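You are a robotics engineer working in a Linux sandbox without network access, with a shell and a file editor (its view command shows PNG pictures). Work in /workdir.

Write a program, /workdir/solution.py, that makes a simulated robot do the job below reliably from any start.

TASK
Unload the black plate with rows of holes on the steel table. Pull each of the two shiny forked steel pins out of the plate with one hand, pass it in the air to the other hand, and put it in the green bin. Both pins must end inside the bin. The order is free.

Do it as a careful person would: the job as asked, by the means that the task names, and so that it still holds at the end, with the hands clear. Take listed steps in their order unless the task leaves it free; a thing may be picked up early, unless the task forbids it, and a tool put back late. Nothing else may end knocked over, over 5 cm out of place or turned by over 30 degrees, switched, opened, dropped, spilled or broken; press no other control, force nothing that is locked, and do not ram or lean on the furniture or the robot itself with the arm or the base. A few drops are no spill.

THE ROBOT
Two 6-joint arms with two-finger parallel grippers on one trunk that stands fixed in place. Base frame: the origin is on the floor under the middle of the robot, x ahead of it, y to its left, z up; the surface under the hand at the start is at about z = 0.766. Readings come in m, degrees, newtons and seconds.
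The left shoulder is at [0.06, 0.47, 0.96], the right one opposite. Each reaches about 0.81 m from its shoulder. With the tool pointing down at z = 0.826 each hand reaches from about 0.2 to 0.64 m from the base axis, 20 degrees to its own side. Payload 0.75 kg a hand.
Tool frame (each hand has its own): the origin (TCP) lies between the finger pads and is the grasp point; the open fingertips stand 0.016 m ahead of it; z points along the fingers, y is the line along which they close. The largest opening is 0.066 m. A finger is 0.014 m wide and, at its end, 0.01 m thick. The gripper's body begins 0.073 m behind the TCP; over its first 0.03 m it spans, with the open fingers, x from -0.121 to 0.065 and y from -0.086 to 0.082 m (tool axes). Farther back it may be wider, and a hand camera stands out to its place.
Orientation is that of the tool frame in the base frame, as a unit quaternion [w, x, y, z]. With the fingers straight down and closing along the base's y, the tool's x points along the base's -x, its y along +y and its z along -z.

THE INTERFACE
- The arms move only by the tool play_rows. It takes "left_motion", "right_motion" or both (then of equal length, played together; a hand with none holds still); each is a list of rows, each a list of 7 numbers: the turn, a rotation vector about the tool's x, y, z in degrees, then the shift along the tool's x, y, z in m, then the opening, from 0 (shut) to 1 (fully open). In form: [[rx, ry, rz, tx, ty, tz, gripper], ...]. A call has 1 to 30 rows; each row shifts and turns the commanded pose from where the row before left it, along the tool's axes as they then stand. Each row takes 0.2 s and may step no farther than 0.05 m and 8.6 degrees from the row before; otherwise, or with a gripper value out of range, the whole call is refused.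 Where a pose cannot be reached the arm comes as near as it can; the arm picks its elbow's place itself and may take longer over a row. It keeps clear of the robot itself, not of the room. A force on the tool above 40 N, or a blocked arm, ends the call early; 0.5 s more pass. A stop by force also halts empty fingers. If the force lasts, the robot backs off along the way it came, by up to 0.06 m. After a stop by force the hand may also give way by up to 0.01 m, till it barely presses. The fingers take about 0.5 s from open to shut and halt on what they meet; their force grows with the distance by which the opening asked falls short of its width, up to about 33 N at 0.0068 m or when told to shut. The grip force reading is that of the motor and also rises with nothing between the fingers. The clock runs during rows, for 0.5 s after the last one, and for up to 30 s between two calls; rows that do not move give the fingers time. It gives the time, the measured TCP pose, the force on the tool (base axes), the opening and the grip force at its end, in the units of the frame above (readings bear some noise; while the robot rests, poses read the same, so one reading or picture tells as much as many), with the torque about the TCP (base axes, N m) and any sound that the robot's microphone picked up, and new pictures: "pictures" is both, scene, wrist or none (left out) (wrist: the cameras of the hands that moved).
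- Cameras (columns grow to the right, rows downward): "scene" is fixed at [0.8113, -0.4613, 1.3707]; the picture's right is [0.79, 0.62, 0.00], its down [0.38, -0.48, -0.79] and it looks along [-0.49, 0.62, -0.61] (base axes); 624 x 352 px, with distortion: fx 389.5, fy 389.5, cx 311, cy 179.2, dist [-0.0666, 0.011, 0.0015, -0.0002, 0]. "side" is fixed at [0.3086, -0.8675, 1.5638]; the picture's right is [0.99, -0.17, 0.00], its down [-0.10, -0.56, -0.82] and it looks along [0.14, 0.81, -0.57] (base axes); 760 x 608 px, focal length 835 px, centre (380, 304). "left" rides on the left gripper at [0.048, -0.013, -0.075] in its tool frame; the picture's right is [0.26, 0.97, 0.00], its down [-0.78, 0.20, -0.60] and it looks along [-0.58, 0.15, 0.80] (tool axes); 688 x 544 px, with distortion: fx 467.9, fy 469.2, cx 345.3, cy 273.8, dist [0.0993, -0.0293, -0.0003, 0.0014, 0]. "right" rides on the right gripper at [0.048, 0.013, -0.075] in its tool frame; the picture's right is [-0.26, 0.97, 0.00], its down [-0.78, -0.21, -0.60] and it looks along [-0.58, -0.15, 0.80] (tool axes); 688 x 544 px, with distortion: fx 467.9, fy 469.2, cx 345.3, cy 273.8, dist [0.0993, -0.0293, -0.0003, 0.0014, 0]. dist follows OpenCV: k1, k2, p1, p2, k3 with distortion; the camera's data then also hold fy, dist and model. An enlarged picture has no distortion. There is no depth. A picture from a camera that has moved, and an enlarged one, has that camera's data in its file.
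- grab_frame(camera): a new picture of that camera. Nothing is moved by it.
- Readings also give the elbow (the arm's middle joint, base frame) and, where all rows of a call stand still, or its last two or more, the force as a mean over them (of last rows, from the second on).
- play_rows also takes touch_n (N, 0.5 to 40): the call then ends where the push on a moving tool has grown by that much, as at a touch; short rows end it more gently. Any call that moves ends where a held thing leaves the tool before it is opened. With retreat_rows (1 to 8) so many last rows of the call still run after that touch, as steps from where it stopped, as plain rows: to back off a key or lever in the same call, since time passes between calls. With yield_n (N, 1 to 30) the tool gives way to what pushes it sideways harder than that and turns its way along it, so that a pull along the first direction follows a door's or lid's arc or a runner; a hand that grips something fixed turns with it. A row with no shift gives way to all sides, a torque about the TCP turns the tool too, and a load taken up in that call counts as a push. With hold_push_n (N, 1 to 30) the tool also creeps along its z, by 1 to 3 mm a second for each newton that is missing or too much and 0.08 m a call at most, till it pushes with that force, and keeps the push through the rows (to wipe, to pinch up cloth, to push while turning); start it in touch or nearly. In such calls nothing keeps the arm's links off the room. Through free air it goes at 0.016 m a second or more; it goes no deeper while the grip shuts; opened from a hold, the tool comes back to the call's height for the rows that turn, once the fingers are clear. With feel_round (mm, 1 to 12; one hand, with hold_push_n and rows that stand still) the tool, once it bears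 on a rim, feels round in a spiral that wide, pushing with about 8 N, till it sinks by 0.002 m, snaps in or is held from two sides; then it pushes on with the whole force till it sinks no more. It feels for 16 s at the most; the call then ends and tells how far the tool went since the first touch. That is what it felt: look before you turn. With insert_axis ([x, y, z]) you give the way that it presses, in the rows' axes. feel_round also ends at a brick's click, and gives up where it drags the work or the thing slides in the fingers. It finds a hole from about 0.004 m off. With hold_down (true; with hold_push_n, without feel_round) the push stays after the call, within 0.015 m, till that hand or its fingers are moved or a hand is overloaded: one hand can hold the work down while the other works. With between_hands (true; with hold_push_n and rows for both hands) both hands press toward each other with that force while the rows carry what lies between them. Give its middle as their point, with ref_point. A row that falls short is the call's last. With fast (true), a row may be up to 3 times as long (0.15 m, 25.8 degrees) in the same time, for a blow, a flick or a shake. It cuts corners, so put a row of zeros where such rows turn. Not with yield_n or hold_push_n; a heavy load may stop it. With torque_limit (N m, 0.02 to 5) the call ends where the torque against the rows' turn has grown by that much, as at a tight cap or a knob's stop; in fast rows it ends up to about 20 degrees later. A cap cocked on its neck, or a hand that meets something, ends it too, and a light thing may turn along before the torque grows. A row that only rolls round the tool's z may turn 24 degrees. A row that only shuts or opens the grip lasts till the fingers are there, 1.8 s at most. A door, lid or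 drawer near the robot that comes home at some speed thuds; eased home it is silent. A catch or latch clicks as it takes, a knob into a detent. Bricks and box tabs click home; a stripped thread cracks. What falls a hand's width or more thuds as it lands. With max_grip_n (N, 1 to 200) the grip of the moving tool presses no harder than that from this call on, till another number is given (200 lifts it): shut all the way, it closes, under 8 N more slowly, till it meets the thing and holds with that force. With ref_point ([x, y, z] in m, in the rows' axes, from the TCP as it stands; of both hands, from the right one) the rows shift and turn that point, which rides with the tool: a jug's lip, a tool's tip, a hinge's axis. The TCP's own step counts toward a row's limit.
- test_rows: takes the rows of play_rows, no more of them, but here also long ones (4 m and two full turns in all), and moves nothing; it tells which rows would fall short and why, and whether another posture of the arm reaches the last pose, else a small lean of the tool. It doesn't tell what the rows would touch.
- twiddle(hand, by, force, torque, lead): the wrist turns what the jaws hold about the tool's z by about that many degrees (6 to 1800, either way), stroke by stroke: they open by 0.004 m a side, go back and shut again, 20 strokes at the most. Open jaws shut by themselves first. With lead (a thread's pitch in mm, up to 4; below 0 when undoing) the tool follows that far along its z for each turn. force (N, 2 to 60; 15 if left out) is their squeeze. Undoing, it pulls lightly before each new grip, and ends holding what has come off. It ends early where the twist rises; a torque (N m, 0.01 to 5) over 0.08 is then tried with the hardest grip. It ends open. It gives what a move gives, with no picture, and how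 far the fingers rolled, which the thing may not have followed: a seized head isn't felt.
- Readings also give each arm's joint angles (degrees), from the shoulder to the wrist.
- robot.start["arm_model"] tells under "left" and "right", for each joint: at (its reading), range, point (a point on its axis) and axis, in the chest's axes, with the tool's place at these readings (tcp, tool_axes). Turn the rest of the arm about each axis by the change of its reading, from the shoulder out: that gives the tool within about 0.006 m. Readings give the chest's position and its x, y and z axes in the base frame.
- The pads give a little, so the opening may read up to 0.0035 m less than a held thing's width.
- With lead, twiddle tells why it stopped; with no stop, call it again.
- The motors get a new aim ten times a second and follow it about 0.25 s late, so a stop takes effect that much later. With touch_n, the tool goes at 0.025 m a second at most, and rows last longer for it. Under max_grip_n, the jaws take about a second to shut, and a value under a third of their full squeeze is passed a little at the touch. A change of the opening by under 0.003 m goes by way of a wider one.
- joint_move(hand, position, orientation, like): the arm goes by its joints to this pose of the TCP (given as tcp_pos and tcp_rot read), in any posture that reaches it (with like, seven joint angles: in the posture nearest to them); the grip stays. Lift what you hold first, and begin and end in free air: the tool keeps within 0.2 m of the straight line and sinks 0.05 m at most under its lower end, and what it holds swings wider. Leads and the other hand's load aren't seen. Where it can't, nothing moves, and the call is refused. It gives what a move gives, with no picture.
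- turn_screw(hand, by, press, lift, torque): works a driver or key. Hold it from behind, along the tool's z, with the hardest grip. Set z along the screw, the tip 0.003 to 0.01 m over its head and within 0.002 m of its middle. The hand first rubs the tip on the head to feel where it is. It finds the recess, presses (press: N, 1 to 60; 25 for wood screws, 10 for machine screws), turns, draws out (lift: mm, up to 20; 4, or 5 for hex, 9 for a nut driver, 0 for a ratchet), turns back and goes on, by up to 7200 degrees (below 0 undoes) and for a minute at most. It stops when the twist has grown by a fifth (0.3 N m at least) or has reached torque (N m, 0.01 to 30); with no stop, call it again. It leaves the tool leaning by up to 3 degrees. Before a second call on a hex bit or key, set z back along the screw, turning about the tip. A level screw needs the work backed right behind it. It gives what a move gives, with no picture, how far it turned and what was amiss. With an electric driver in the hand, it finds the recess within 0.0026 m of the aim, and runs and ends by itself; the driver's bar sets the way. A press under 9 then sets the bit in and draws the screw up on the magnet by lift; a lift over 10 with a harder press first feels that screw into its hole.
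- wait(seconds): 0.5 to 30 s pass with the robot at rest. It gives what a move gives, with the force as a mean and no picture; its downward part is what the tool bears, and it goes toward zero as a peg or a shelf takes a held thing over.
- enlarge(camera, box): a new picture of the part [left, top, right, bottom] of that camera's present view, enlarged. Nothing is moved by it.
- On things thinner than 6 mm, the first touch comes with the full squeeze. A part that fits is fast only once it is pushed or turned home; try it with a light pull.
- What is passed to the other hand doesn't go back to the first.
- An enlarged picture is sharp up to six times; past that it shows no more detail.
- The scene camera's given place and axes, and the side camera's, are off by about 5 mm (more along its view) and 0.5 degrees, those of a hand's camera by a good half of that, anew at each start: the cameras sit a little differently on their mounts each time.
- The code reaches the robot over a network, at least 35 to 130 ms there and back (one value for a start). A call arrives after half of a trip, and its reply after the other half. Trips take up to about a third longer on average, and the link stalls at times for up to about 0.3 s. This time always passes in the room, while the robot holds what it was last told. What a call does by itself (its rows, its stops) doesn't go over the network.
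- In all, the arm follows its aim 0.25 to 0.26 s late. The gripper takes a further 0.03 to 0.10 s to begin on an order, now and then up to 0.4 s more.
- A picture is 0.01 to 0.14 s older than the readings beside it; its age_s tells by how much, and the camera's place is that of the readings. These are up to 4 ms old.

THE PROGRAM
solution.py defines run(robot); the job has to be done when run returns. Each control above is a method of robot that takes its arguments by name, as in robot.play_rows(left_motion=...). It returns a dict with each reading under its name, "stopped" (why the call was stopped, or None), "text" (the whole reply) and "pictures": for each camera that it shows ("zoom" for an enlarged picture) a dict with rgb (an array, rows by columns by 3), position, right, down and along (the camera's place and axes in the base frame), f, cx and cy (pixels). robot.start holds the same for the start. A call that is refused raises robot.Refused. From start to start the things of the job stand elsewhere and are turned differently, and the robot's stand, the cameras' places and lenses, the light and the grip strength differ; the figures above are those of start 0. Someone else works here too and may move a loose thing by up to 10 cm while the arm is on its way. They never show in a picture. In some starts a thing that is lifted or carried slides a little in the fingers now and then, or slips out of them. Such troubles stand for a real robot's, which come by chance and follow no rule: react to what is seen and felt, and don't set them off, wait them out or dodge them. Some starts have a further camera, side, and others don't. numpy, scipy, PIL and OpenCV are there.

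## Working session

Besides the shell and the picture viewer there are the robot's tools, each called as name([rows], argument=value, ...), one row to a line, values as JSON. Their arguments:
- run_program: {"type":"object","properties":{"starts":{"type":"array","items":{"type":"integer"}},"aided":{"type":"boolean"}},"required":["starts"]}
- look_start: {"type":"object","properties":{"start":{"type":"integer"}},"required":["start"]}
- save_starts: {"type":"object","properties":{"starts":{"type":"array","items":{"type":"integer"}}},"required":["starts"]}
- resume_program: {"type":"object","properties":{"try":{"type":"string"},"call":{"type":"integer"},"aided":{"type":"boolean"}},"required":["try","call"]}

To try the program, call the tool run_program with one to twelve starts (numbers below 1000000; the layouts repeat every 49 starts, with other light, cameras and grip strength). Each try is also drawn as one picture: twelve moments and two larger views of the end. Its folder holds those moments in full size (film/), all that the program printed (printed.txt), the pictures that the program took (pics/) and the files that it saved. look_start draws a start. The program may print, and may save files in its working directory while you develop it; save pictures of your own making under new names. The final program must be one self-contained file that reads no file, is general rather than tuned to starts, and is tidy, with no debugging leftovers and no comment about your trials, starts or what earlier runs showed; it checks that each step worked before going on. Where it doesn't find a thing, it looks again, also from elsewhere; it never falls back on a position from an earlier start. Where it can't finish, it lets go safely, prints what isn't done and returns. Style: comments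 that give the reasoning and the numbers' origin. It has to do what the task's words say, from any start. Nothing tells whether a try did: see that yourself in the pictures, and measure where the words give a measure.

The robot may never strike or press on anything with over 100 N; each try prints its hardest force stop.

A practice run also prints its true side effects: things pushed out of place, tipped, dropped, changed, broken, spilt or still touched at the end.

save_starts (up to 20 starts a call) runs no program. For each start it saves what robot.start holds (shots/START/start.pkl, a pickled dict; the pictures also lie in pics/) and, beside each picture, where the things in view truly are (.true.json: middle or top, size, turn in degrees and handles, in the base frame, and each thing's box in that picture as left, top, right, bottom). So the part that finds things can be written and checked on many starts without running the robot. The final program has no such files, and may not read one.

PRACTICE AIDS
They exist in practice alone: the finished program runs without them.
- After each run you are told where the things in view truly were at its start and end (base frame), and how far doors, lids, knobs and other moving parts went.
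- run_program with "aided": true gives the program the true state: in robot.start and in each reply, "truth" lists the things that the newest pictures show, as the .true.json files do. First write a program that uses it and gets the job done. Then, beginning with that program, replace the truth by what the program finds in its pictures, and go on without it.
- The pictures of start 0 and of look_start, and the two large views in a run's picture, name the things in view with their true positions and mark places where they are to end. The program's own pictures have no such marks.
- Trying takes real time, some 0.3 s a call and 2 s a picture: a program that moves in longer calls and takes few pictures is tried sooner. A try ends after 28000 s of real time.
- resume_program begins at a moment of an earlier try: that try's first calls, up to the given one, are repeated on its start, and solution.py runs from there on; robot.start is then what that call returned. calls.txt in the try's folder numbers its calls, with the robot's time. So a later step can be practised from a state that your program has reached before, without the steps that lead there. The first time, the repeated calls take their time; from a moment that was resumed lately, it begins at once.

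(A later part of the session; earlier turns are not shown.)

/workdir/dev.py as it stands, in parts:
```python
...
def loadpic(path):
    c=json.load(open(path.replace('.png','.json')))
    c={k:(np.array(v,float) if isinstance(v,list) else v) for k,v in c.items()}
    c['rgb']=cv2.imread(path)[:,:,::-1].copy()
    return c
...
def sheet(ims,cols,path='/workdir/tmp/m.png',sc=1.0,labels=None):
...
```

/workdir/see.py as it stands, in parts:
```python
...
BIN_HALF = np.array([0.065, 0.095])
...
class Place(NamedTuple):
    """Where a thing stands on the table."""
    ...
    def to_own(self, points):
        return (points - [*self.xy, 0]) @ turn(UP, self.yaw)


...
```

run_program(starts=[181946,403140,20675,113743,679256,994244,979828,97129,348822,376379])

```text
start 181946: the program ran to its end; ended at 260 s after 94 calls; force stops 0; side effects: none; picture: runs/025_start181946/film.png
truly, at the start (base frame, m): burred steel pin middle [0.555, 0.005, 0.784], turned -80.0 degrees; green parts bin middle [0.377, 0.202, 0.78], turned -93.0 degrees; burred steel pin middle [0.555, -0.18, 0.784], turned -65.0 degrees; bolt middle [0.519, 0.18, 0.759], turned -90.0 degrees; blue bench buffer middle [0.538, 0.5, 0.94], slid to 0.0 (shut 0.0, open 0.018); cream regulator knob middle [0.229, 0.461, 0.785], turned to 135.0 degrees (shut 0.0, open 270.0); black air knob middle [0.241, 0.518, 0.783], turned to 0.0 degrees (shut 0.0, open 90.0); buffer wheel spindle middle [0.535, 0.581, 1.003], turned to -0.0 degrees (shut 0.0, open 360.0)
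truly, at the end (base frame, m): burred steel pin middle [0.322, 0.234, 0.763], turned -45.0 degrees; green parts bin middle [0.377, 0.202, 0.78], turned -93.0 degrees; burred steel pin middle [0.362, 0.176, 0.763], turned 117.0 degrees; cream regulator knob middle [0.229, 0.461, 0.785], turned to 135.0 degrees (shut 0.0, open 270.0); black air knob middle [0.241, 0.518, 0.783], turned to 0.0 degrees (shut 0.0, open 90.0); bolt middle [0.519, 0.18, 0.759], turned -90.0 degrees; blue bench buffer middle [0.538, 0.5, 0.94], slid to 0.0 (shut 0.0, open 0.018)
truly, parts that move: blue bench buffer slides from 0 (shut) to 18 (open) mm: 0 at the start, 0 to 0 on the way, 0 at the end; cream regulator knob turns from 0 (shut) to 270 (open) degrees: 135 at the start, 135 to 135 on the way, 135 at the end; black air knob turns from 0 (shut) to 90 (open) degrees: 0 at the start, 0 to 0 on the way, 0 at the end; buffer wheel spindle turns from 0 (shut) to 360 (open) degrees: -0 at the start, -0 to -0 on the way, -0 at the end; tablet wake key slides from 0 (shut) to 2 (open) mm: -0 at the start, -0 to -0 on the way, -0 at the end
Both pins lie in the bin.

start 403140: the program ran to its end; ended at 255 s after 92 calls; force stops 0; side effects: none; picture: runs/025_start403140/film.png
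truly, at the start (base frame, m): burred steel pin middle [0.605, 0.055, 0.784], turned -80.0 degrees; green parts bin middle [0.448, 0.193, 0.78], turned 87.0 degrees; burred steel pin middle [0.605, -0.13, 0.784], turned -65.0 degrees; bolt middle [0.6, 0.269, 0.759], turned -90.0 degrees; cream regulator knob middle [0.279, 0.511, 0.785], turned to 135.0 degrees (shut 0.0, open 270.0); blue bench buffer middle [0.588, 0.55, 0.94], slid to 0.0 (shut 0.0, open 0.018); black air knob middle [0.291, 0.568, 0.783], turned to 0.0 degrees (shut 0.0, open 90.0)
truly, at the end (base frame, m): burred steel pin middle [0.423, 0.191, 0.763], turned 166.0 degrees; green parts bin middle [0.448, 0.193, 0.78], turned 87.0 degrees; burred steel pin middle [0.452, 0.202, 0.763], turned -149.0 degrees; cream regulator knob middle [0.279, 0.511, 0.785], turned to 135.0 degrees (shut 0.0, open 270.0); black air knob middle [0.291, 0.568, 0.783], turned to 0.0 degrees (shut 0.0, open 90.0); bolt middle [0.6, 0.269, 0.759], turned -90.0 degrees
truly, parts that move: cream regulator knob turns from 0 (shut) to 270 (open) degrees: 135 at the start, 135 to 135 on the way, 135 at the end; blue bench buffer slides from 0 (shut) to 18 (open) mm: 0 at the start, 0 to 0 on the way, 0 at the end; black air knob turns from 0 (shut) to 90 (open) degrees: 0 at the start, 0 to 0 on the way, 0 at the end; buffer switch turns from 0 (shut) to 45 (open) degrees: 0 at the start, 0 to 0 on the way, 0 at the end
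Both pins lie in the bin.

start 20675: the program ran to its end; ended at 262 s after 94 calls; force stops 0; side effects: none; picture: runs/025_start20675/film.png
truly, at the start (base frame, m): burred steel pin middle [0.555, 0.055, 0.784], turned -80.0 degrees; green parts bin middle [0.411, 0.209, 0.78], turned 60.0 degrees; burred steel pin middle [0.555, -0.13, 0.784], turned -65.0 degrees
truly, at the end (base frame, m): burred steel pin middle [0.35, 0.239, 0.763], turned 141.0 degrees; green parts bin middle [0.411, 0.209, 0.78], turned 60.0 degrees; burred steel pin middle [0.409, 0.198, 0.763], turned -29.0 degrees; cream regulator knob middle [0.23, 0.511, 0.785], turned to 135.0 degrees (shut 0.0, open 270.0); blue bench buffer middle [0.538, 0.55, 0.94], slid to 0.0 (shut 0.0, open 0.018)
truly, parts that move: cream regulator knob turns from 0 (shut) to 270 (open) degrees: 135 at the start, 135 to 135 on the way, 135 at the end; blue bench buffer slides from 0 (shut) to 18 (open) mm: 0 at the start, 0 to 0 on the way, 0 at the end; buffer switch turns from 0 (shut) to 45 (open) degrees: 0 at the start, 0 to 0 on the way, 0 at the end; buffer wheel spindle turns from 0 (shut) to 360 (open) degrees: -0 at the start, -0 to -0 on the way, -0 at the end
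Both pins lie in the bin.

start 113743: the program ran to its end; ended at 267 s after 94 calls; force stops 0; side effects: none; picture: runs/025_start113743/film.png
truly, at the start (base frame, m): burred steel pin middle [0.605, 0.055, 0.784], turned -80.0 degrees; green parts bin middle [0.414, 0.208, 0.78], turned 103.0 degrees; burred steel pin middle [0.605, -0.13, 0.784], turned -65.0 degrees; bolt middle [0.6, 0.168, 0.759], turned -90.0 degrees; blue bench buffer middle [0.588, 0.55, 0.94], slid to 0.0 (shut 0.0, open 0.018); buffer wheel spindle middle [0.585, 0.631, 1.003], turned to -0.0 degrees (shut 0.0, open 360.0)
truly, at the end (base frame, m): burred steel pin middle [0.388, 0.194, 0.763], turned 43.0 degrees; green parts bin middle [0.414, 0.208, 0.78], turned 103.0 degrees; burred steel pin middle [0.365, 0.173, 0.763], turned -124.0 degrees; cream regulator knob middle [0.279, 0.511, 0.785], turned to 135.0 degrees (shut 0.0, open 270.0); black air knob middle [0.291, 0.568, 0.783], turned to 0.0 degrees (shut 0.0, open 90.0); bolt middle [0.6, 0.168, 0.759], turned -90.0 degrees
truly, parts that move: blue bench buffer slides from 0 (shut) to 18 (open) mm: 0 at the start, 0 to 0 on the way, 0 at the end; buffer wheel spindle turns from 0 (shut) to 360 (open) degrees: -0 at the start, -0 to -0 on the way, -0 at the end; cream regulator knob turns from 0 (shut) to 270 (open) degrees: 135 at the start, 135 to 135 on the way, 135 at the end; black air knob turns from 0 (shut) to 90 (open) degrees: 0 at the start, 0 to 0 on the way, 0 at the end
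Both pins lie in the bin.

start 679256: the program ran to its end; ended at 258 s after 94 calls; force stops 0; side effects: none; picture: runs/025_start679256/film.png
truly, at the start (base frame, m): burred steel pin middle [0.555, 0.005, 0.784], turned -80.0 degrees; green parts bin middle [0.376, 0.214, 0.78], turned -70.0 degrees; burred steel pin middle [0.555, -0.18, 0.784], turned -65.0 degrees; bolt middle [0.55, 0.244, 0.759], turned -90.0 degrees; cream regulator knob middle [0.229, 0.461, 0.785], turned to 135.0 degrees (shut 0.0, open 270.0); blue bench buffer middle [0.538, 0.5, 0.94], slid to 0.0 (shut 0.0, open 0.018)
truly, at the end (base frame, m): burred steel pin middle [0.329, 0.185, 0.763], turned 132.0 degrees; green parts bin middle [0.376, 0.214, 0.78], turned -70.0 degrees; burred steel pin middle [0.344, 0.167, 0.763], turned 142.0 degrees; cream regulator knob middle [0.229, 0.461, 0.785], turned to 135.0 degrees (shut 0.0, open 270.0); bolt middle [0.55, 0.244, 0.759], turned -90.0 degrees; blue bench buffer middle [0.538, 0.5, 0.94], slid to 0.0 (shut 0.0, open 0.018)
truly, parts that move: cream regulator knob turns from 0 (shut) to 270 (open) degrees: 135 at the start, 135 to 135 on the way, 135 at the end; blue bench buffer slides from 0 (shut) to 18 (open) mm: 0 at the start, 0 to 0 on the way, 0 at the end; buffer wheel spindle turns from 0 (shut) to 360 (open) degrees: -0 at the start, -0 to -0 on the way, -0 at the end
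Both pins lie in the bin.

start 994244: the program ran to its end; ended at 253 s after 94 calls; force stops 0; side effects: none; picture: runs/025_start994244/film.png
truly, at the start (base frame, m): burred steel pin middle [0.555, -0.045, 0.784], turned -80.0 degrees; green parts bin middle [0.314, 0.115, 0.78], turned -75.0 degrees; burred steel pin middle [0.555, -0.23, 0.784], turned -65.0 degrees; bolt middle [0.55, 0.063, 0.759], turned -90.0 degrees; cream regulator knob middle [0.23, 0.411, 0.785], turned to 135.0 degrees (shut 0.0, open 270.0)
truly, at the end (base frame, m): burred steel pin middle [0.285, 0.094, 0.763], turned 6.0 degrees; green parts bin middle [0.314, 0.115, 0.78], turned -75.0 degrees; burred steel pin middle [0.313, 0.115, 0.763], turned -137.0 degrees; cream regulator knob middle [0.23, 0.411, 0.785], turned to 135.0 degrees (shut 0.0, open 270.0); black air knob middle [0.241, 0.468, 0.783], turned to 0.0 degrees (shut 0.0, open 90.0); blue bench buffer middle [0.538, 0.45, 0.94], slid to 0.0 (shut 0.0, open 0.018); bolt middle [0.55, 0.063, 0.759], turned -90.0 degrees; buffer wheel spindle middle [0.535, 0.53, 1.003], turned to -0.0 degrees (shut 0.0, open 360.0)
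truly, parts that move: cream regulator knob turns from 0 (shut) to 270 (open) degrees: 135 at the start, 135 to 135 on the way, 135 at the end; black air knob turns from 0 (shut) to 90 (open) degrees: 0 at the start, 0 to 0 on the way, 0 at the end; blue bench buffer slides from 0 (shut) to 18 (open) mm: 0 at the start, 0 to 0 on the way, 0 at the end; buffer wheel spindle turns from 0 (shut) to 360 (open) degrees: -0 at the start, -0 to -0 on the way, -0 at the end
Both pins lie in the bin.

start 979828: the program ran to its end; ended at 285 s after 96 calls; force stops 0; side effects: none; picture: runs/025_start979828/film.png
truly, at the start (base frame, m): burred steel pin middle [0.555, 0.005, 0.784], turned -80.0 degrees; green parts bin middle [0.488, 0.188, 0.78], turned -135.0 degrees; burred steel pin middle [0.555, -0.18, 0.784], turned -65.0 degrees; cream regulator knob middle [0.23, 0.461, 0.785], turned to 135.0 degrees (shut 0.0, open 270.0); blue bench buffer middle [0.538, 0.5, 0.94], slid to 0.0 (shut 0.0, open 0.018)
truly, at the end (base frame, m): burred steel pin middle [0.497, 0.169, 0.763], turned 30.0 degrees; green parts bin middle [0.489, 0.189, 0.78], turned -135.0 degrees; burred steel pin middle [0.518, 0.21, 0.763], turned 33.0 degrees; cream regulator knob middle [0.23, 0.461, 0.785], turned to 135.0 degrees (shut 0.0, open 270.0); black air knob middle [0.241, 0.518, 0.783], turned to 0.0 degrees (shut 0.0, open 90.0); blue bench buffer middle [0.538, 0.5, 0.94], slid to 0.0 (shut 0.0, open 0.018)
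truly, parts that move: cream regulator knob turns from 0 (shut) to 270 (open) degrees: 135 at the start, 135 to 135 on the way, 135 at the end; blue bench buffer slides from 0 (shut) to 18 (open) mm: 0 at the start, 0 to 0 on the way, 0 at the end; black air knob turns from 0 (shut) to 90 (open) degrees: 0 at the start, 0 to 0 on the way, 0 at the end; buffer switch turns from 0 (shut) to 45 (open) degrees: 0 at the start, 0 to 0 on the way, 0 at the end; buffer wheel spindle turns from 0 (shut) to 360 (open) degrees: -0 at the start, -0 to -0 on the way, -0 at the end
Both pins lie in the bin.

start 97129: the program ran to its end; ended at 258 s after 94 calls; force stops 0; side effects: none; picture: runs/025_start97129/film.png
truly, at the start (base frame, m): burred steel pin middle [0.555, 0.005, 0.784], turned -80.0 degrees; green parts bin middle [0.345, 0.15, 0.78], turned 114.0 degrees; burred steel pin middle [0.555, -0.18, 0.784], turned -65.0 degrees; bolt middle [0.501, 0.18, 0.759], turned -90.0 degrees; cream regulator knob middle [0.229, 0.461, 0.785], turned to 135.0 degrees (shut 0.0, open 270.0); blue bench buffer middle [0.538, 0.5, 0.94], slid to 0.0 (shut 0.0, open 0.018)
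truly, at the end (base frame, m): burred steel pin middle [0.364, 0.184, 0.763], turned -119.0 degrees; green parts bin middle [0.345, 0.15, 0.78], turned 114.0 degrees; burred steel pin middle [0.352, 0.146, 0.763], turned -114.0 degrees; cream regulator knob middle [0.229, 0.461, 0.785], turned to 135.0 degrees (shut 0.0, open 270.0); bolt middle [0.501, 0.18, 0.759], turned -90.0 degrees; blue bench buffer middle [0.538, 0.5, 0.94], slid to 0.0 (shut 0.0, open 0.018)
truly, parts that move: cream regulator knob turns from 0 (shut) to 270 (open) degrees: 135 at the start, 135 to 135 on the way, 135 at the end; blue bench buffer slides from 0 (shut) to 18 (open) mm: 0 at the start, 0 to 0 on the way, 0 at the end; buffer wheel spindle turns from 0 (shut) to 360 (open) degrees: -0 at the start, -0 to -0 on the way, -0 at the end; buffer switch turns from 0 (shut) to 45 (open) degrees: 0 at the start, 0 to 0 on the way, 0 at the end
Both pins lie in the bin.

start 348822: the program ran to its end; ended at 262 s after 94 calls; force stops 0; side effects: none; picture: runs/025_start348822/film.png
truly, at the start (base frame, m): burred steel pin middle [0.555, 0.005, 0.784], turned -80.0 degrees; green parts bin middle [0.367, 0.249, 0.78], turned -91.0 degrees; burred steel pin middle [0.555, -0.18, 0.784], turned -65.0 degrees; cream regulator knob middle [0.23, 0.461, 0.785], turned to 135.0 degrees (shut 0.0, open 270.0); blue bench buffer middle [0.538, 0.5, 0.94], slid to 0.0 (shut 0.0, open 0.018); bolt middle [0.6, 0.18, 0.759], turned -90.0 degrees
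truly, at the end (base frame, m): burred steel pin middle [0.308, 0.274, 0.763], turned 138.0 degrees; green parts bin middle [0.367, 0.249, 0.78], turned -91.0 degrees; burred steel pin middle [0.343, 0.233, 0.763], turned 37.0 degrees; cream regulator knob middle [0.23, 0.461, 0.785], turned to 135.0 degrees (shut 0.0, open 270.0); blue bench buffer middle [0.538, 0.5, 0.94], slid to 0.0 (shut 0.0, open 0.018); bolt middle [0.6, 0.18, 0.759], turned -90.0 degrees
truly, parts that move: cream regulator knob turns from 0 (shut) to 270 (open) degrees: 135 at the start, 135 to 135 on the way, 135 at the end; blue bench buffer slides from 0 (shut) to 18 (open) mm: 0 at the start, 0 to 0 on the way, 0 at the end; buffer wheel spindle turns from 0 (shut) to 360 (open) degrees: -0 at the start, -0 to -0 on the way, -0 at the end; buffer switch turns from 0 (shut) to 45 (open) degrees: 0 at the start, 0 to 0 on the way, 0 at the end
Both pins lie in the bin.

start 376379: the program ran to its end; ended at 264 s after 94 calls; force stops 0; side effects: none; picture: runs/025_start376379/film.png
truly, at the start (base frame, m): burred steel pin middle [0.555, 0.005, 0.784], turned -80.0 degrees; green parts bin middle [0.329, 0.176, 0.78], turned -167.0 degrees; burred steel pin middle [0.555, -0.18, 0.784], turned -65.0 degrees; bolt middle [0.55, 0.135, 0.759], turned -90.0 degrees
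truly, at the end (base frame, m): burred steel pin middle [0.333, 0.145, 0.763], turned 122.0 degrees; green parts bin middle [0.329, 0.176, 0.78], turned -167.0 degrees; burred steel pin middle [0.369, 0.123, 0.763], turned 141.0 degrees; cream regulator knob middle [0.229, 0.461, 0.785], turned to 135.0 degrees (shut 0.0, open 270.0); black air knob middle [0.241, 0.518, 0.783], turned to 0.0 degrees (shut 0.0, open 90.0); bolt middle [0.55, 0.135, 0.759], turned -90.0 degrees; blue bench buffer middle [0.538, 0.5, 0.94], slid to 0.0 (shut 0.0, open 0.018)
truly, parts that move: cream regulator knob turns from 0 (shut) to 270 (open) degrees: 135 at the start, 135 to 135 on the way, 135 at the end; black air knob turns from 0 (shut) to 90 (open) degrees: 0 at the start, 0 to 0 on the way, 0 at the end; blue bench buffer slides from 0 (shut) to 18 (open) mm: 0 at the start, 0 to 0 on the way, 0 at the end; buffer wheel spindle turns from 0 (shut) to 360 (open) degrees: -0 at the start, -0 to -0 on the way, -0 at the end
Both pins lie in the bin.
```

```bash
cd /workdir; python3 - <<'E'
import glob,cv2,numpy as np,os
from see import Place,BIN_HALF; from dev import sheet,loadpic
T={181946:((.377,.202,-93),(.322,.234),(.362,.176)),403140:((.448,.193,87),(.423,.191),(.452,.202)),20675:((.411,.209,60),(.35,.239),(.409,.198)),113743:((.414,.208,103),(.388,.194),(.365,.173)),679256:((.376,.214,-70),(.329,.185),(.344,.167)),994244:((.314,.115,-75),(.285,.094),(.313,.115)),979828:((.489,.189,-135),(.497,.169),(.518,.21)),97129:((.345,.15,114),(.364,.184),(.352,.146)),348822:((.367,.249,-91),(.308,.274),(.343,.233)),376379:((.329,.176,-167),(.333,.145),(.369,.123))}
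ims=[];lab=[]
for s,(b,*P) in T.items():
    B=Place(np.array(b[:2]),b[2]); r=f'runs/025_start{s}'
    print(s,'mm inside the walls',[int(1000*(BIN_HALF-np.abs(B.to_own(np.r_[p,0])[:2])).min()) for p in P],'side' if os.path.exists(r+'/pics/000_side.png') else 'no side', open(r+'/solution.py').read()==open('solution.py').read())
    L=sorted(glob.glob(r+'/pics/*_left.png'))
    ims.append([cv2.resize(loadpic(f)['rgb'],(250,198),interpolation=cv2.INTER_AREA) for f in (L[4],L[-1])]); lab.append(str(s))
sheet([i[0] for i in ims[:5]]+[i[1] for i in ims[:5]]+[i[0] for i in ims[5:]]+[i[1] for i in ims[5:]],5,labels=lab[:5]*2+lab[5:]*2)
E
grep -c "_MODE\|_Spy\|open(" solution.py; md5sum solution.py
```

```text
181946 mm inside the walls [35, 38] side True
403140 mm inside the walls [61, 55] side True
20675 mm inside the walls [27, 54] side True
113743 mm inside the walls [57, 39] side True
679256 mm inside the walls [40, 31] side True
994244 mm inside the walls [52, 64] side True
979828 mm inside the walls [56, 29] side True
97129 mm inside the walls [41, 58] side True
348822 mm inside the walls [35, 48] side True
376379 mm inside the walls [61, 34] side True
0
26a7e9551215888bad7ccf9101b47b4d  solution.py
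```

View /workdir/tmp/m.png

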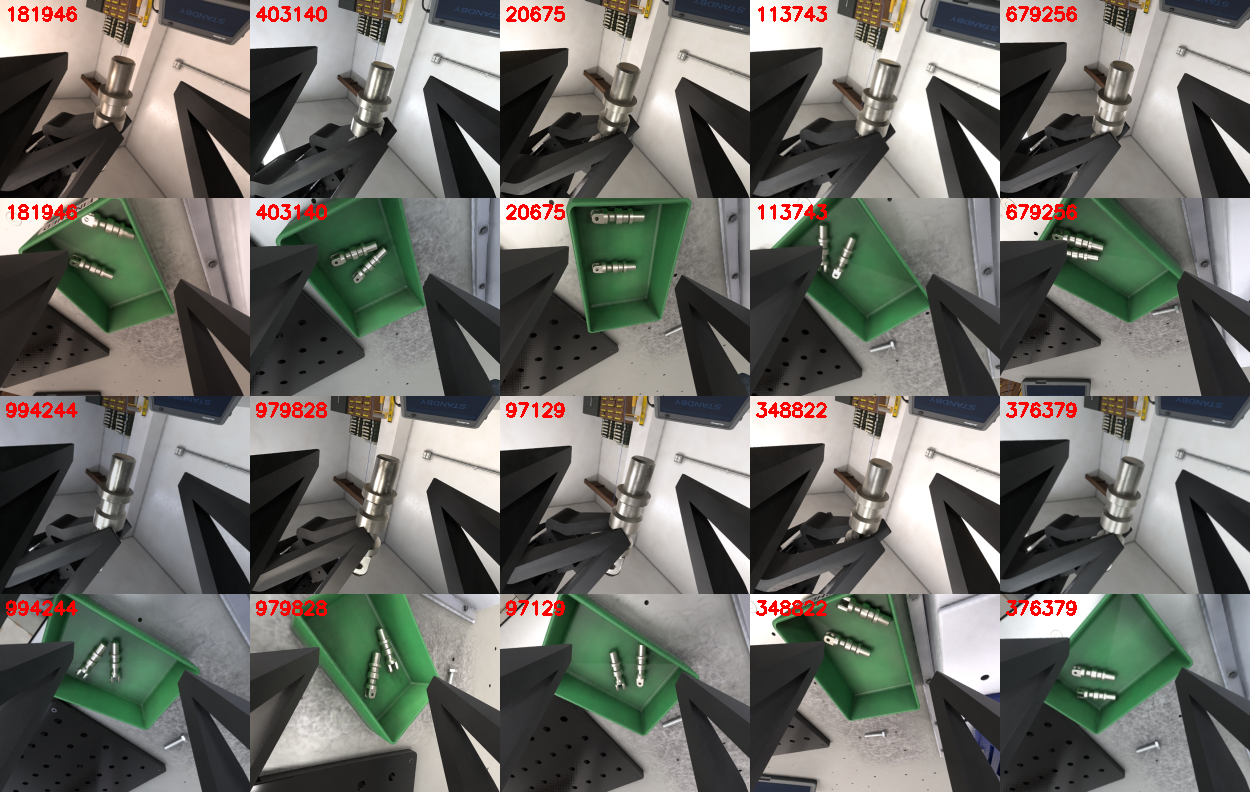

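```bash
cd /workdir && md5sum solution.py && wc -l solution.py && python3 -c "import ast;ast.parse(open('solution.py').read());print('parses')" && grep -nE "open\(|pickle|imread|imwrite|np\.load|np\.save|truth|\.json" solution.py; ls; ls -d */ | head -50
```

```text
26a7e9551215888bad7ccf9101b47b4d  solution.py
1214 solution.py
parses
6:The arms' readings can be centimetres off the truth, but a hand's camera is fixed to its
body.py
brief.sh
build.sh
dbg.py
dev.py
ed.py
ev.sh
log.sh
looks.py
mont.py
pics
plib.py
runs
scan2.py
see.py
see_old.py
shots
solution.py
src
src_v1
src_v2
src_v3
src_v4
start0
summ.py
t1.py
t10.py
t11.py
t12.py
t13.py
t14.py
t15.py
t16.py
t17.py
t18.py
t19.py
t2.py
t20.py
t21.py
t22.py
t23.py
t24.py
t25.py
t26.py
t27.py
t28.py
t29.py
t3.py
t30.py
t31.py
t32.py
t33.py
t34.py
t35.py
t36.py
t37.py
t4.py
t5.py
t6.py
t7.py
t8.py
t9.py
tmp
vis.py
pics/
runs/
shots/
src/
src_v1/
src_v2/
src_v3/
src_v4/
start0/
tmp/
```

```bash
cd /workdir && sed -n 1,420p solution.py
```

```text
"""Unload the two forked pins from the black plate into the green bin.

The right hand pulls each pin out by its fork and holds it upright over the plate; the left
hand, which alone reaches the bin, takes it by the flange and lays it in the bin.

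The arms' readings can be centimetres off the truth, but a hand's camera is fixed to its
fingers. So every grip is steered by fitting the pin's outline in that hand's own picture.
Lengths are in m and angles in degrees, in the base frame unless a comment says otherwise.
"""
from contextlib import suppress
from functools import partial
from itertools import count, product
from typing import NamedTuple

import cv2
import numpy as np
from scipy.ndimage import gaussian_filter, grey_erosion
from scipy.optimize import differential_evolution, minimize
from scipy.spatial.transform import Rotation

AHEAD, _, UP = np.eye(3)

# Sizes of the things, measured in calibrated pictures.
TABLE_Z, PLATE_Z, RIM_Z = 0.750, 0.766, 0.810
PLATE_HALF = np.array([0.165, 0.220])
BIN_HALF = np.array([0.065, 0.095])
PIN_LENGTH, PIN_RADIUS = 0.068, 0.009
SEATED_Z = TABLE_Z + PIN_LENGTH / 2  # of the middle of a pin that stands in its hole
# The pin's turned outline as (height over its foot, radius): shank, flange, neck, collar,
# neck and the base of the fork. The prongs are left out, since they may face any way.
PIN_PROFILE = np.array([
    (0, 0), (0, 6), (16.4, 6), (16.4, 9), (20.5, 9), (22.1, 6.6), (28.9, 6.6), (30.2, 8.7),
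    (38, 8.7), (40.2, 5.5), (46.2, 5.5), (49.2, 8.3), (54.2, 8.3), (54.2, 0)]) / 1000
# Stretches of that outline: all of it, what stands out of the plate, and what hangs free
# below the fingers that hold the fork.
WHOLE, ABOVE_PLATE, BELOW_FORK = (0.0, 0.068), (0.017, 0.068), (0.0, 0.042)
# An upright pin matches 0.43 to 0.75 of its outline, and clutter up to about 0.35. A lying pin
# mirrors the ground, which blurs its outline: it may match as little as 0.25.
UPRIGHT_MATCH, LYING_MATCH = 0.38, 0.25


class Failed(Exception):
    """A step did not work."""


class Pin(NamedTuple):
    mid: np.ndarray
    axis: np.ndarray  # from the foot to the fork
    score: float = 0.0  # the share of its outline that a picture bore out

    def point(self, height):
        return self.mid + (height - PIN_LENGTH / 2) * self.axis

    @property
    def standing(self):
        return self.axis[2] > np.cos(np.radians(20))  # 12 of play in its hole, 6 of misreading

    @property
    def seen(self):
        return self.score > (UPRIGHT_MATCH if self.standing else LYING_MATCH)

    @property
    def at_rest(self):
        """Whether it stands, or lies level or with one end up on the plate's edge."""
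        low = self.mid[2] - (PIN_LENGTH / 2 if self.standing else PIN_RADIUS)
        on_ground = TABLE_Z - 0.028 < low < PLATE_Z + 0.028  # a hand sees heights that far off
        return on_ground and (self.standing or abs(self.axis[2]) < np.sin(np.radians(22)))


class Place(NamedTuple):
    """Where a thing stands on the table."""
    xy: np.ndarray
    yaw: float

    def to_base(self, xy, z):
        return turn(UP, self.yaw) @ [*xy, 0] + [*self.xy, z]

    def to_own(self, points):
        return (points - [*self.xy, 0]) @ turn(UP, self.yaw)


def unit(v):
    return v / np.linalg.norm(v, axis=-1, keepdims=True)


def turn(axis, degrees):
    return Rotation.from_rotvec(np.multiply(axis, degrees), degrees=True).as_matrix()


def across(axis, hint):
    """Two unit vectors square to the axis and to each other, the first nearest the hint."""
    first = unit(hint - (hint @ axis) * axis)
    return first, np.cross(axis, first)


def grid(*values):
    return np.array(list(product(*values)), float)


# ---------------------------------------------------------------- seeing

def project(picture, points):
    """The pixels of these points, and whether each is in the picture."""
    ray = points - picture["position"]
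    depth = np.maximum(ray @ picture["along"], 1e-3)
    x, y = ray @ picture["right"] / depth, ray @ picture["down"] / depth
    k1, k2, p1, p2, k3 = picture.get("dist", np.zeros(5))
    r2 = np.minimum(x * x + y * y, 2.0)  # farther out the lens formula folds back
    gain = 1 + r2 * (k1 + r2 * (k2 + r2 * k3))
    u = picture["cx"] + picture["f"] * (x * gain + 2 * p1 * x * y + p2 * (r2 + 2 * x * x))
    v = picture["cy"] + picture.get("fy", picture["f"]) * (
        y * gain + 2 * p2 * x * y + p1 * (r2 + 2 * y * y))
    rows, columns = picture["rgb"].shape[:2]
    seen = (r2 < 2.0) & (u > 2) & (u < columns - 3) & (v > 2) & (v < rows - 3)
    return np.stack([u, v], -1).astype(np.float32), seen


class View:
    """A picture laid out on a square of a plane: `step` m a pixel, columns along `hint`."""

    def __init__(self, picture, centre, normal, hint, half, step):
        self.eye, self.centre, self.normal, self.step = picture["position"], centre, normal, step
        self.u, self.v = across(normal, hint)
        self.size = round(half / step)
        ticks = np.arange(-self.size, self.size + 1)
        self.points = self.point(np.stack(np.meshgrid(ticks, ticks), -1) + self.size)
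        pixels, self.seen = project(picture, self.points)
        # Blur by about one of the view's pixels, and at least enough to calm the grain.
        blur = max(0.7, 0.8 * step * picture["f"] / np.linalg.norm(centre - self.eye))
        smooth = cv2.GaussianBlur(picture["rgb"].astype(np.float32), (0, 0), blur)
        self.rgb = cv2.remap(smooth, pixels, None, cv2.INTER_CUBIC, None, cv2.BORDER_REPLICATE)

    def point(self, pixel):
        return self.centre + (pixel - self.size) * self.step @ np.array([self.u, self.v])

    def pixel(self, points):
        ray = points - self.eye
        ray = ray * ((self.centre - self.eye) @ self.normal / (ray @ self.normal))[..., None]
        return (self.eye + ray - self.centre) @ np.c_[self.u, self.v] / self.step + self.size

    def slopes(self):
        """The gradient of each colour, by ratio, so that the exposure does not matter."""
        level = np.log(np.maximum(self.rgb, 0) + 20)
        slope = cv2.Sobel(level, -1, 1, 0) + 1j * cv2.Sobel(level, -1, 0, 1)
        return slope / 8 * self.seen[..., None]

    def edges(self, blur):
        """Thin edges as vectors of twice their direction, of length 1 on a clear edge.

        Steel mirrors its surroundings, so neither the sign nor the strength of an edge can be
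        foretold. With doubled angles, a matching edge counts 1 and clutter cancels out.
        """
        doubled = (self.slopes() ** 2).mean(2)
        strength, angle = np.sqrt(np.abs(doubled)), np.angle(doubled) / 2
        here = np.indices(strength.shape)[::-1].transpose(1, 2, 0)
        ahead = np.dstack([np.cos(angle), np.sin(angle)])
        for side in (ahead, -ahead):
            beside = cv2.remap(strength, (here + side).astype(np.float32), None, cv2.INTER_LINEAR)
            doubled *= strength >= beside
        doubled /= strength ** 2 + 0.015 ** 2  # 1.5 % a pixel is about the grain
        field = np.dstack([doubled.real, doubled.imag]) * blur * np.sqrt(2 * np.pi)
        return cv2.GaussianBlur(field.astype(np.float32), (0, 0), blur)

    def crossings(self):
        """How dense edges are that differ in direction within a few pixels, from 0 to 1."""
        slope = self.slopes().mean(2)
        doubled = slope ** 2 / (np.abs(slope) ** 2 + 0.08 ** 2)  # the table's grain is weaker
        return gaussian_filter(np.abs(doubled), 2.5) - np.abs(gaussian_filter(doubled, 2.5))

    def marks(self, outline, pin):
        """Where the outline lies in this view, and the edge vectors that it should meet."""
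        axes = np.array([*across(pin.axis, self.eye - pin.mid), pin.axis])
        points, tangents = pin.point(0) + outline[0] @ axes, outline[1] @ axes
        pixels = self.pixel(points)
        along = self.pixel(points + 1e-4 * tangents) - pixels
        length = np.linalg.norm(along, axis=1) + 1e-9
        wanted = (along[:, 1] - 1j * along[:, 0]) ** 2 / length / length.sum()
        return pixels, np.c_[wanted.real, wanted.imag]


def best_shift(field, pixels, wanted, reach):
    """Slide marks over a field by up to `reach` pixels: the best match and its shift."""
    cells = np.round(pixels).astype(int)
    low = cells.min(0)
    size = cells.max(0) - low + 1
    stamp = np.zeros((size[1], size[0], 2), np.float32)
    np.add.at(stamp, tuple((cells - low).T[::-1]), wanted)
    crop = np.c_[np.eye(2), reach - low]
    window = cv2.warpAffine(field, crop, tuple(size + 2 * reach), flags=cv2.INTER_NEAREST)
    _, score, _, where = cv2.minMaxLoc(cv2.matchTemplate(window, stamp, cv2.TM_CCORR))
    return score, np.array(where) - reach


def pin_outline(pin, eye, stretch):
    """Points 1 mm apart on the pin's rims and contours that the eye sees, with tangents.

    They are in the pin's axes: x toward the eye, z along the pin from its foot.
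    """
    gap = 0.001
    eye_z = (eye - pin.point(0)) @ pin.axis
    eye_x = np.linalg.norm(eye - pin.point(eye_z))
    points, tangents = [], []
    for (z0, r0), (z1, r1) in zip(PIN_PROFILE[1:-1], PIN_PROFILE[2:]):
        a = np.linspace(0, 2 * np.pi, int(2 * np.pi * r0 / gap), endpoint=False)
        points.append(np.c_[r0 * np.cos(a), r0 * np.sin(a), z0 + 0 * a])
        tangents.append(np.c_[-np.sin(a), np.cos(a), 0 * a])
        # The line of sight grazes a cone where the cone's normal is square to it.
        cosine = (r0 + (r1 - r0) / (z1 - z0) * (eye_z - z0)) / eye_x if z1 > z0 else 1
        for side in (1, -1) if abs(cosine) < 1 else ():
            out = np.array([cosine, side * np.sqrt(1 - cosine ** 2), 0])
            line = (r1 - r0) * out + (z1 - z0) * UP
            steps = int(np.linalg.norm(line) / gap)
            points.append(r0 * out + z0 * UP + np.outer((np.arange(steps) + 0.5) / steps, line))
            tangents.append(np.tile(unit(line), (steps, 1)))
    points, tangents = np.vstack(points), np.vstack(tangents)
    sight = unit([eye_x, 0, eye_z] - points)[:, None] * (gap * np.r_[0.5, 1:30])[:, None]
    x, y, z = (points[:, None] + sight).T
    hidden = (np.hypot(x, y) < np.interp(z, *PIN_PROFILE.T, 0, 0) - gap / 10).any(0)
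    keep = ~hidden & (points[:, 2] >= stretch[0]) & (points[:, 2] <= stretch[1])
    return points[keep], tangents[keep]


def cone(axis, swing):
    """The directions within `swing` degrees of this one, in the coarse fit's steps."""
    turns = grid(*[range(-swing, swing + 1, 5)] * 2)
    turns = turns[np.hypot(*turns.T) <= swing] @ across(axis, np.eye(3)[np.abs(axis).argmin()])
    return turn(turns, 1) @ axis


def fit_pin(picture, mid, axes, stretch, reach):
    """The pin that best fits the picture, within `reach` m of `mid` and near one of the axes.

    The picture's edges fix it sideways, and its known size gives the distance.
    """
    eye = picture["position"]
    distance, sight = np.linalg.norm(mid - eye), unit(mid - eye)
    step = max(0.0006, distance / picture["f"])

    # Coarse: distances 6 % apart and turns 5 degrees apart keep the ends within the blur.
    view = View(picture, mid, sight, picture["right"], PIN_LENGTH + reach, step)
    field, found = view.edges(1.4), []
    depths = np.linspace(-reach, reach, 2 * round(reach / distance / 0.06 + 0.2) + 1) + distance
    for axis in axes:
        outline = pin_outline(Pin(mid, axis), eye, stretch)
        for depth in depths:
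            marks = view.marks(outline, Pin(eye + depth * sight, axis))
            score, shift = best_shift(field, *marks, round(reach / step))
            found.append(Pin(eye + depth * unit(view.point(view.size + shift) - eye), axis, score))

    # Coarse scores are rough and a cluttered place may lead, so several places are polished.
    # One that is 5 cm from the expected place has to match by 0.1 better to rank the same.
    found.sort(key=lambda pin: 40 * np.sum((pin.mid - mid) ** 2) - pin.score)
    places, chosen = view.pixel(np.array([pin.mid for pin in found])) * step, []
    for index, place in enumerate(places):
        if len(chosen) < 6 and (np.linalg.norm(places[chosen] - place, axis=1) < 0.005).sum() < 2:
            chosen.append(index)
    return max((polish(picture, found[i], stretch) for i in chosen), key=lambda pin: pin.score)


def polish(picture, pin, stretch):
    """Climb from a coarse fit to the nearest best one."""
    eye = picture["position"]
    distance, sight = np.linalg.norm(pin.mid - eye), unit(pin.mid - eye)
    step = max(0.0004, 0.8 * distance / picture["f"])
    view = View(picture, pin.mid, sight, pin.axis, 0.8 * PIN_LENGTH, step)
    # One unit of each of the five freedoms moves the outline's ends by about a pixel.
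    angle = step / 0.025
    shifts = np.array([step * view.u, step * view.v, angle * distance * sight])
    turns = np.array([angle * sight, 2 * angle * view.v])

    def moved(x):
        return Pin(pin.mid + x[:3] @ shifts, Rotation.from_rotvec(x[3:] @ turns).apply(pin.axis))

    def misfit(x, field, outline):
        pixels, wanted = view.marks(outline, moved(x))
        met = cv2.remap(field, pixels[None].astype(np.float32), None, cv2.INTER_LINEAR)
        return -(met[0] * wanted).sum()

    x = np.zeros(5)
    for blur in (2.0, 1.2):
        simplex = x + 1.5 * np.vstack([np.zeros(5), np.eye(5)])
        result = minimize(misfit, x, (view.edges(blur), pin_outline(moved(x), eye, stretch)),
                          "Nelder-Mead", bounds=[(-8, 8)] * 5,
                          options={"initial_simplex": simplex, "xatol": 0.1, "fatol": 1e-3})
        x = result.x
    # Seen from straight above, a standing pin is all rings, which any hole in the plate matches.
    pin = moved(x)
    from_above = pin.standing and -pin.axis @ sight > np.cos(np.radians(20))
    return pin._replace(score=0.0 if from_above else -result.fun)


def scan_for_pins(picture, centre, half):
    """Yield the pins, standing or lying, that the picture shows in a square about the centre.

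    Turned steel is dense in edges that cross, while the plate and the bin have straight ones.
    So the busiest patches of a pin's size are tried in turn. That density also tells a lying
    pin (0.2 to 0.3) from clutter that matches its outline as well (under 0.15).
    """
    def patch(size, middle, heading, width=PIN_RADIUS):
        """A mask of a pin's size, at 1 mm a pixel."""
        rows, columns = np.indices((size, size))
        own = (columns - middle[0] + 1j * (rows - middle[1])) / complex(*heading[:2]) / 1000
        return 1.0 * (np.abs(own.real) < PIN_LENGTH / 2) * (np.abs(own.imag) < width)

    def footprint(pin, width=PIN_RADIUS):
        foot, top = view.pixel(np.array([pin.point(0), pin.point(PIN_LENGTH)]))
        return patch(len(busy), (foot + top) / 2, unit(top - foot), width)

    headings = turn(UP, grid(range(0, 360, 5))) @ AHEAD
    coarse = turn(UP, grid(range(0, 180, 15))) @ AHEAD  # a patch is the same either way round
    stamps = [patch(71, (35, 35), heading) for heading in coarse]
    dense, untried, unclaimed = 0.16 * stamps[0].sum(), 1, 1
    for _ in range(4):
        view = View(picture, centre, UP, AHEAD, half + PIN_LENGTH / 2, 0.001)
        busy = view.crossings() * unclaimed
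        rating = np.array([cv2.filter2D(busy * untried, -1, stamp) for stamp in stamps])
        best, row, column = np.unravel_index(rating.argmax(), rating.shape)
        spot = view.point(np.array([column, row]))
        guess = Pin(spot, coarse[best])
        upright = spot + (view.eye - spot) * (SEATED_Z - spot[2]) / (view.eye - spot)[2]
        fits = [fit_pin(picture, upright, cone(UP, 10), ABOVE_PLATE, 0.025),
                fit_pin(picture, spot, headings, WHOLE, 0.02)]
        pin = max(fits, key=lambda fit: fit.score * fit.at_rest)
        found = pin.seen and pin.at_rest and (pin.standing or (busy * footprint(pin)).sum() > dense)
        if not found:  # in the bin it may mirror so much green that it has no outline
            pin, found = guess, rating.max() > dense and lies_in_bin(picture, guess)
        if found:
            yield pin
            picture = painted_out(picture, pin)
            unclaimed *= 1 - footprint(pin)  # what the paint leaves must not count as another pin
        else:
            untried *= 1 - footprint(guess, PIN_RADIUS + 0.004)


def painted_out(picture, pin):
    """The picture without this pin, so that a fit does not slide onto it from its neighbour."""
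    ends = project(picture, np.array([pin.point(0.004), pin.point(PIN_LENGTH - 0.004)]))[0]
    width = 2 * PIN_RADIUS * picture["f"] / np.linalg.norm(pin.mid - picture["position"])
    mask = np.zeros(picture["rgb"].shape[:2], np.uint8)
    cv2.line(mask, *np.round(ends).astype(int).tolist(), 1, round(width))
    return {**picture, "rgb": cv2.inpaint(np.array(picture["rgb"]), mask, 3, cv2.INPAINT_TELEA)}


def blacked_out(picture, solids):
    """The picture with these convex solids, each given by points, painted black."""
    rgb = np.array(picture["rgb"])
    for points in solids:
        cv2.fillConvexPoly(rgb, cv2.convexHull(project(picture, points)[0].astype(np.int32)), 0)
    return {**picture, "rgb": rgb}


def apart(pin, others, distance):
    return all(np.linalg.norm((pin.mid - other.mid)[:2]) > distance for other in others)


def table_view(picture, z, step):
    """The picture laid out level over all that the arms reach; columns along x, rows along y."""
    return View(picture, np.array([0.5, 0.0, z]), UP, AHEAD, 0.6, step)


def find_plate(pictures):
    """The place of the dark rectangle of the plate's size, or None.

    Only its border is matched, since lamps are mirrored in its face.
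    """
    field = 0
    for picture in pictures:
        view = table_view(picture, (TABLE_Z + PLATE_Z) / 2, 0.003)
        slope = view.slopes().mean(2)
        slope /= np.abs(slope) + 0.1  # 10 % a pixel counts half: shading counts for little
        field = field + np.dstack([slope.real, slope.imag]).astype(np.float32)
    field = cv2.GaussianBlur(field / len(pictures), (0, 0), 2.0)
    t = np.linspace(-1, 1, 120)
    border = np.vstack([np.c_[t * 0 + s, t][:, ::k] for s in (1, -1) for k in (1, -1)])
    outward = np.trunc(border) / len(border)
    found = []
    for yaw in np.arange(-90, 90, 1.5):
        spin = turn(UP, yaw)[:2, :2].T
        pixels = border * PLATE_HALF @ spin / view.step + view.size
        score, shift = best_shift(field, pixels, outward @ spin, round(0.4 / view.step))
        found.append((score, Place(view.point(view.size + shift)[:2], yaw)))
    score, place = max(found, key=lambda item: item[0])
    return place if score > 0.14 else None  # the plate rates 0.2 to 0.36, clutter about 0.1


def bin_evidence(view):
    """Each pixel's vote: 1 if green, -0.5 if it shows the bare table, else 0 (it may hide it).

    The table's vote is the weaker one, since bright things in front look much like it.
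    """
    red, green, blue = view.rgb.transpose(2, 0, 1)
    is_green = (green > 1.16 * red + 4) & (green > 1.13 * blue + 4)  # past a camera's colour cast
    brightness = view.rgb.min(2)
    is_table = ~is_green & (brightness > 90) & (blue < 1.2 * red)
    return ((is_green - 0.5 * is_table) * view.seen).astype(np.float32)


def lies_in_bin(picture, pin):
    """Whether it is bare steel with green on both sides. Its place alone is not sure enough."""
    half = PIN_PROFILE[-1, 0] / 2  # without the prongs, between which the floor shows
    view = View(picture, pin.point(half), UP, pin.axis, 2 * half, 0.002)
    # The share of green in strips along it, out to beyond a pin that lies against it.
    green = (bin_evidence(view) > 0)[:, view.size // 2:-view.size // 2].mean(1)
    beside = min(green[:view.size].max(), green[view.size:].max())
    return not pin.standing and green[view.size] < 0.35 and beside > 0.4


def find_bin(sightings, known=None):
    """The bin's place from (picture, how far off it may be in m) pairs, or None.

    Each picture rates every place by the votes inside the bin's silhouette, and may be shifted
    at a price that goes by its own error. A known place only settles what they leave open.
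    """
    step, yaws = 0.004, np.arange(-90, 90, 4)
    cell = (100 * step) ** 2  # ratings are in cm2 of the picture explained
    views = [table_view(picture, RIM_Z, step) for picture, _ in sightings]
    votes = [bin_evidence(view) for view in views]
    grid = views[0].points
    green = cv2.blur(sum(np.maximum(vote, 0) for vote in votes), (30, 30))
    if green.max() * 30 ** 2 * cell < 25:  # a tenth of the bin
```

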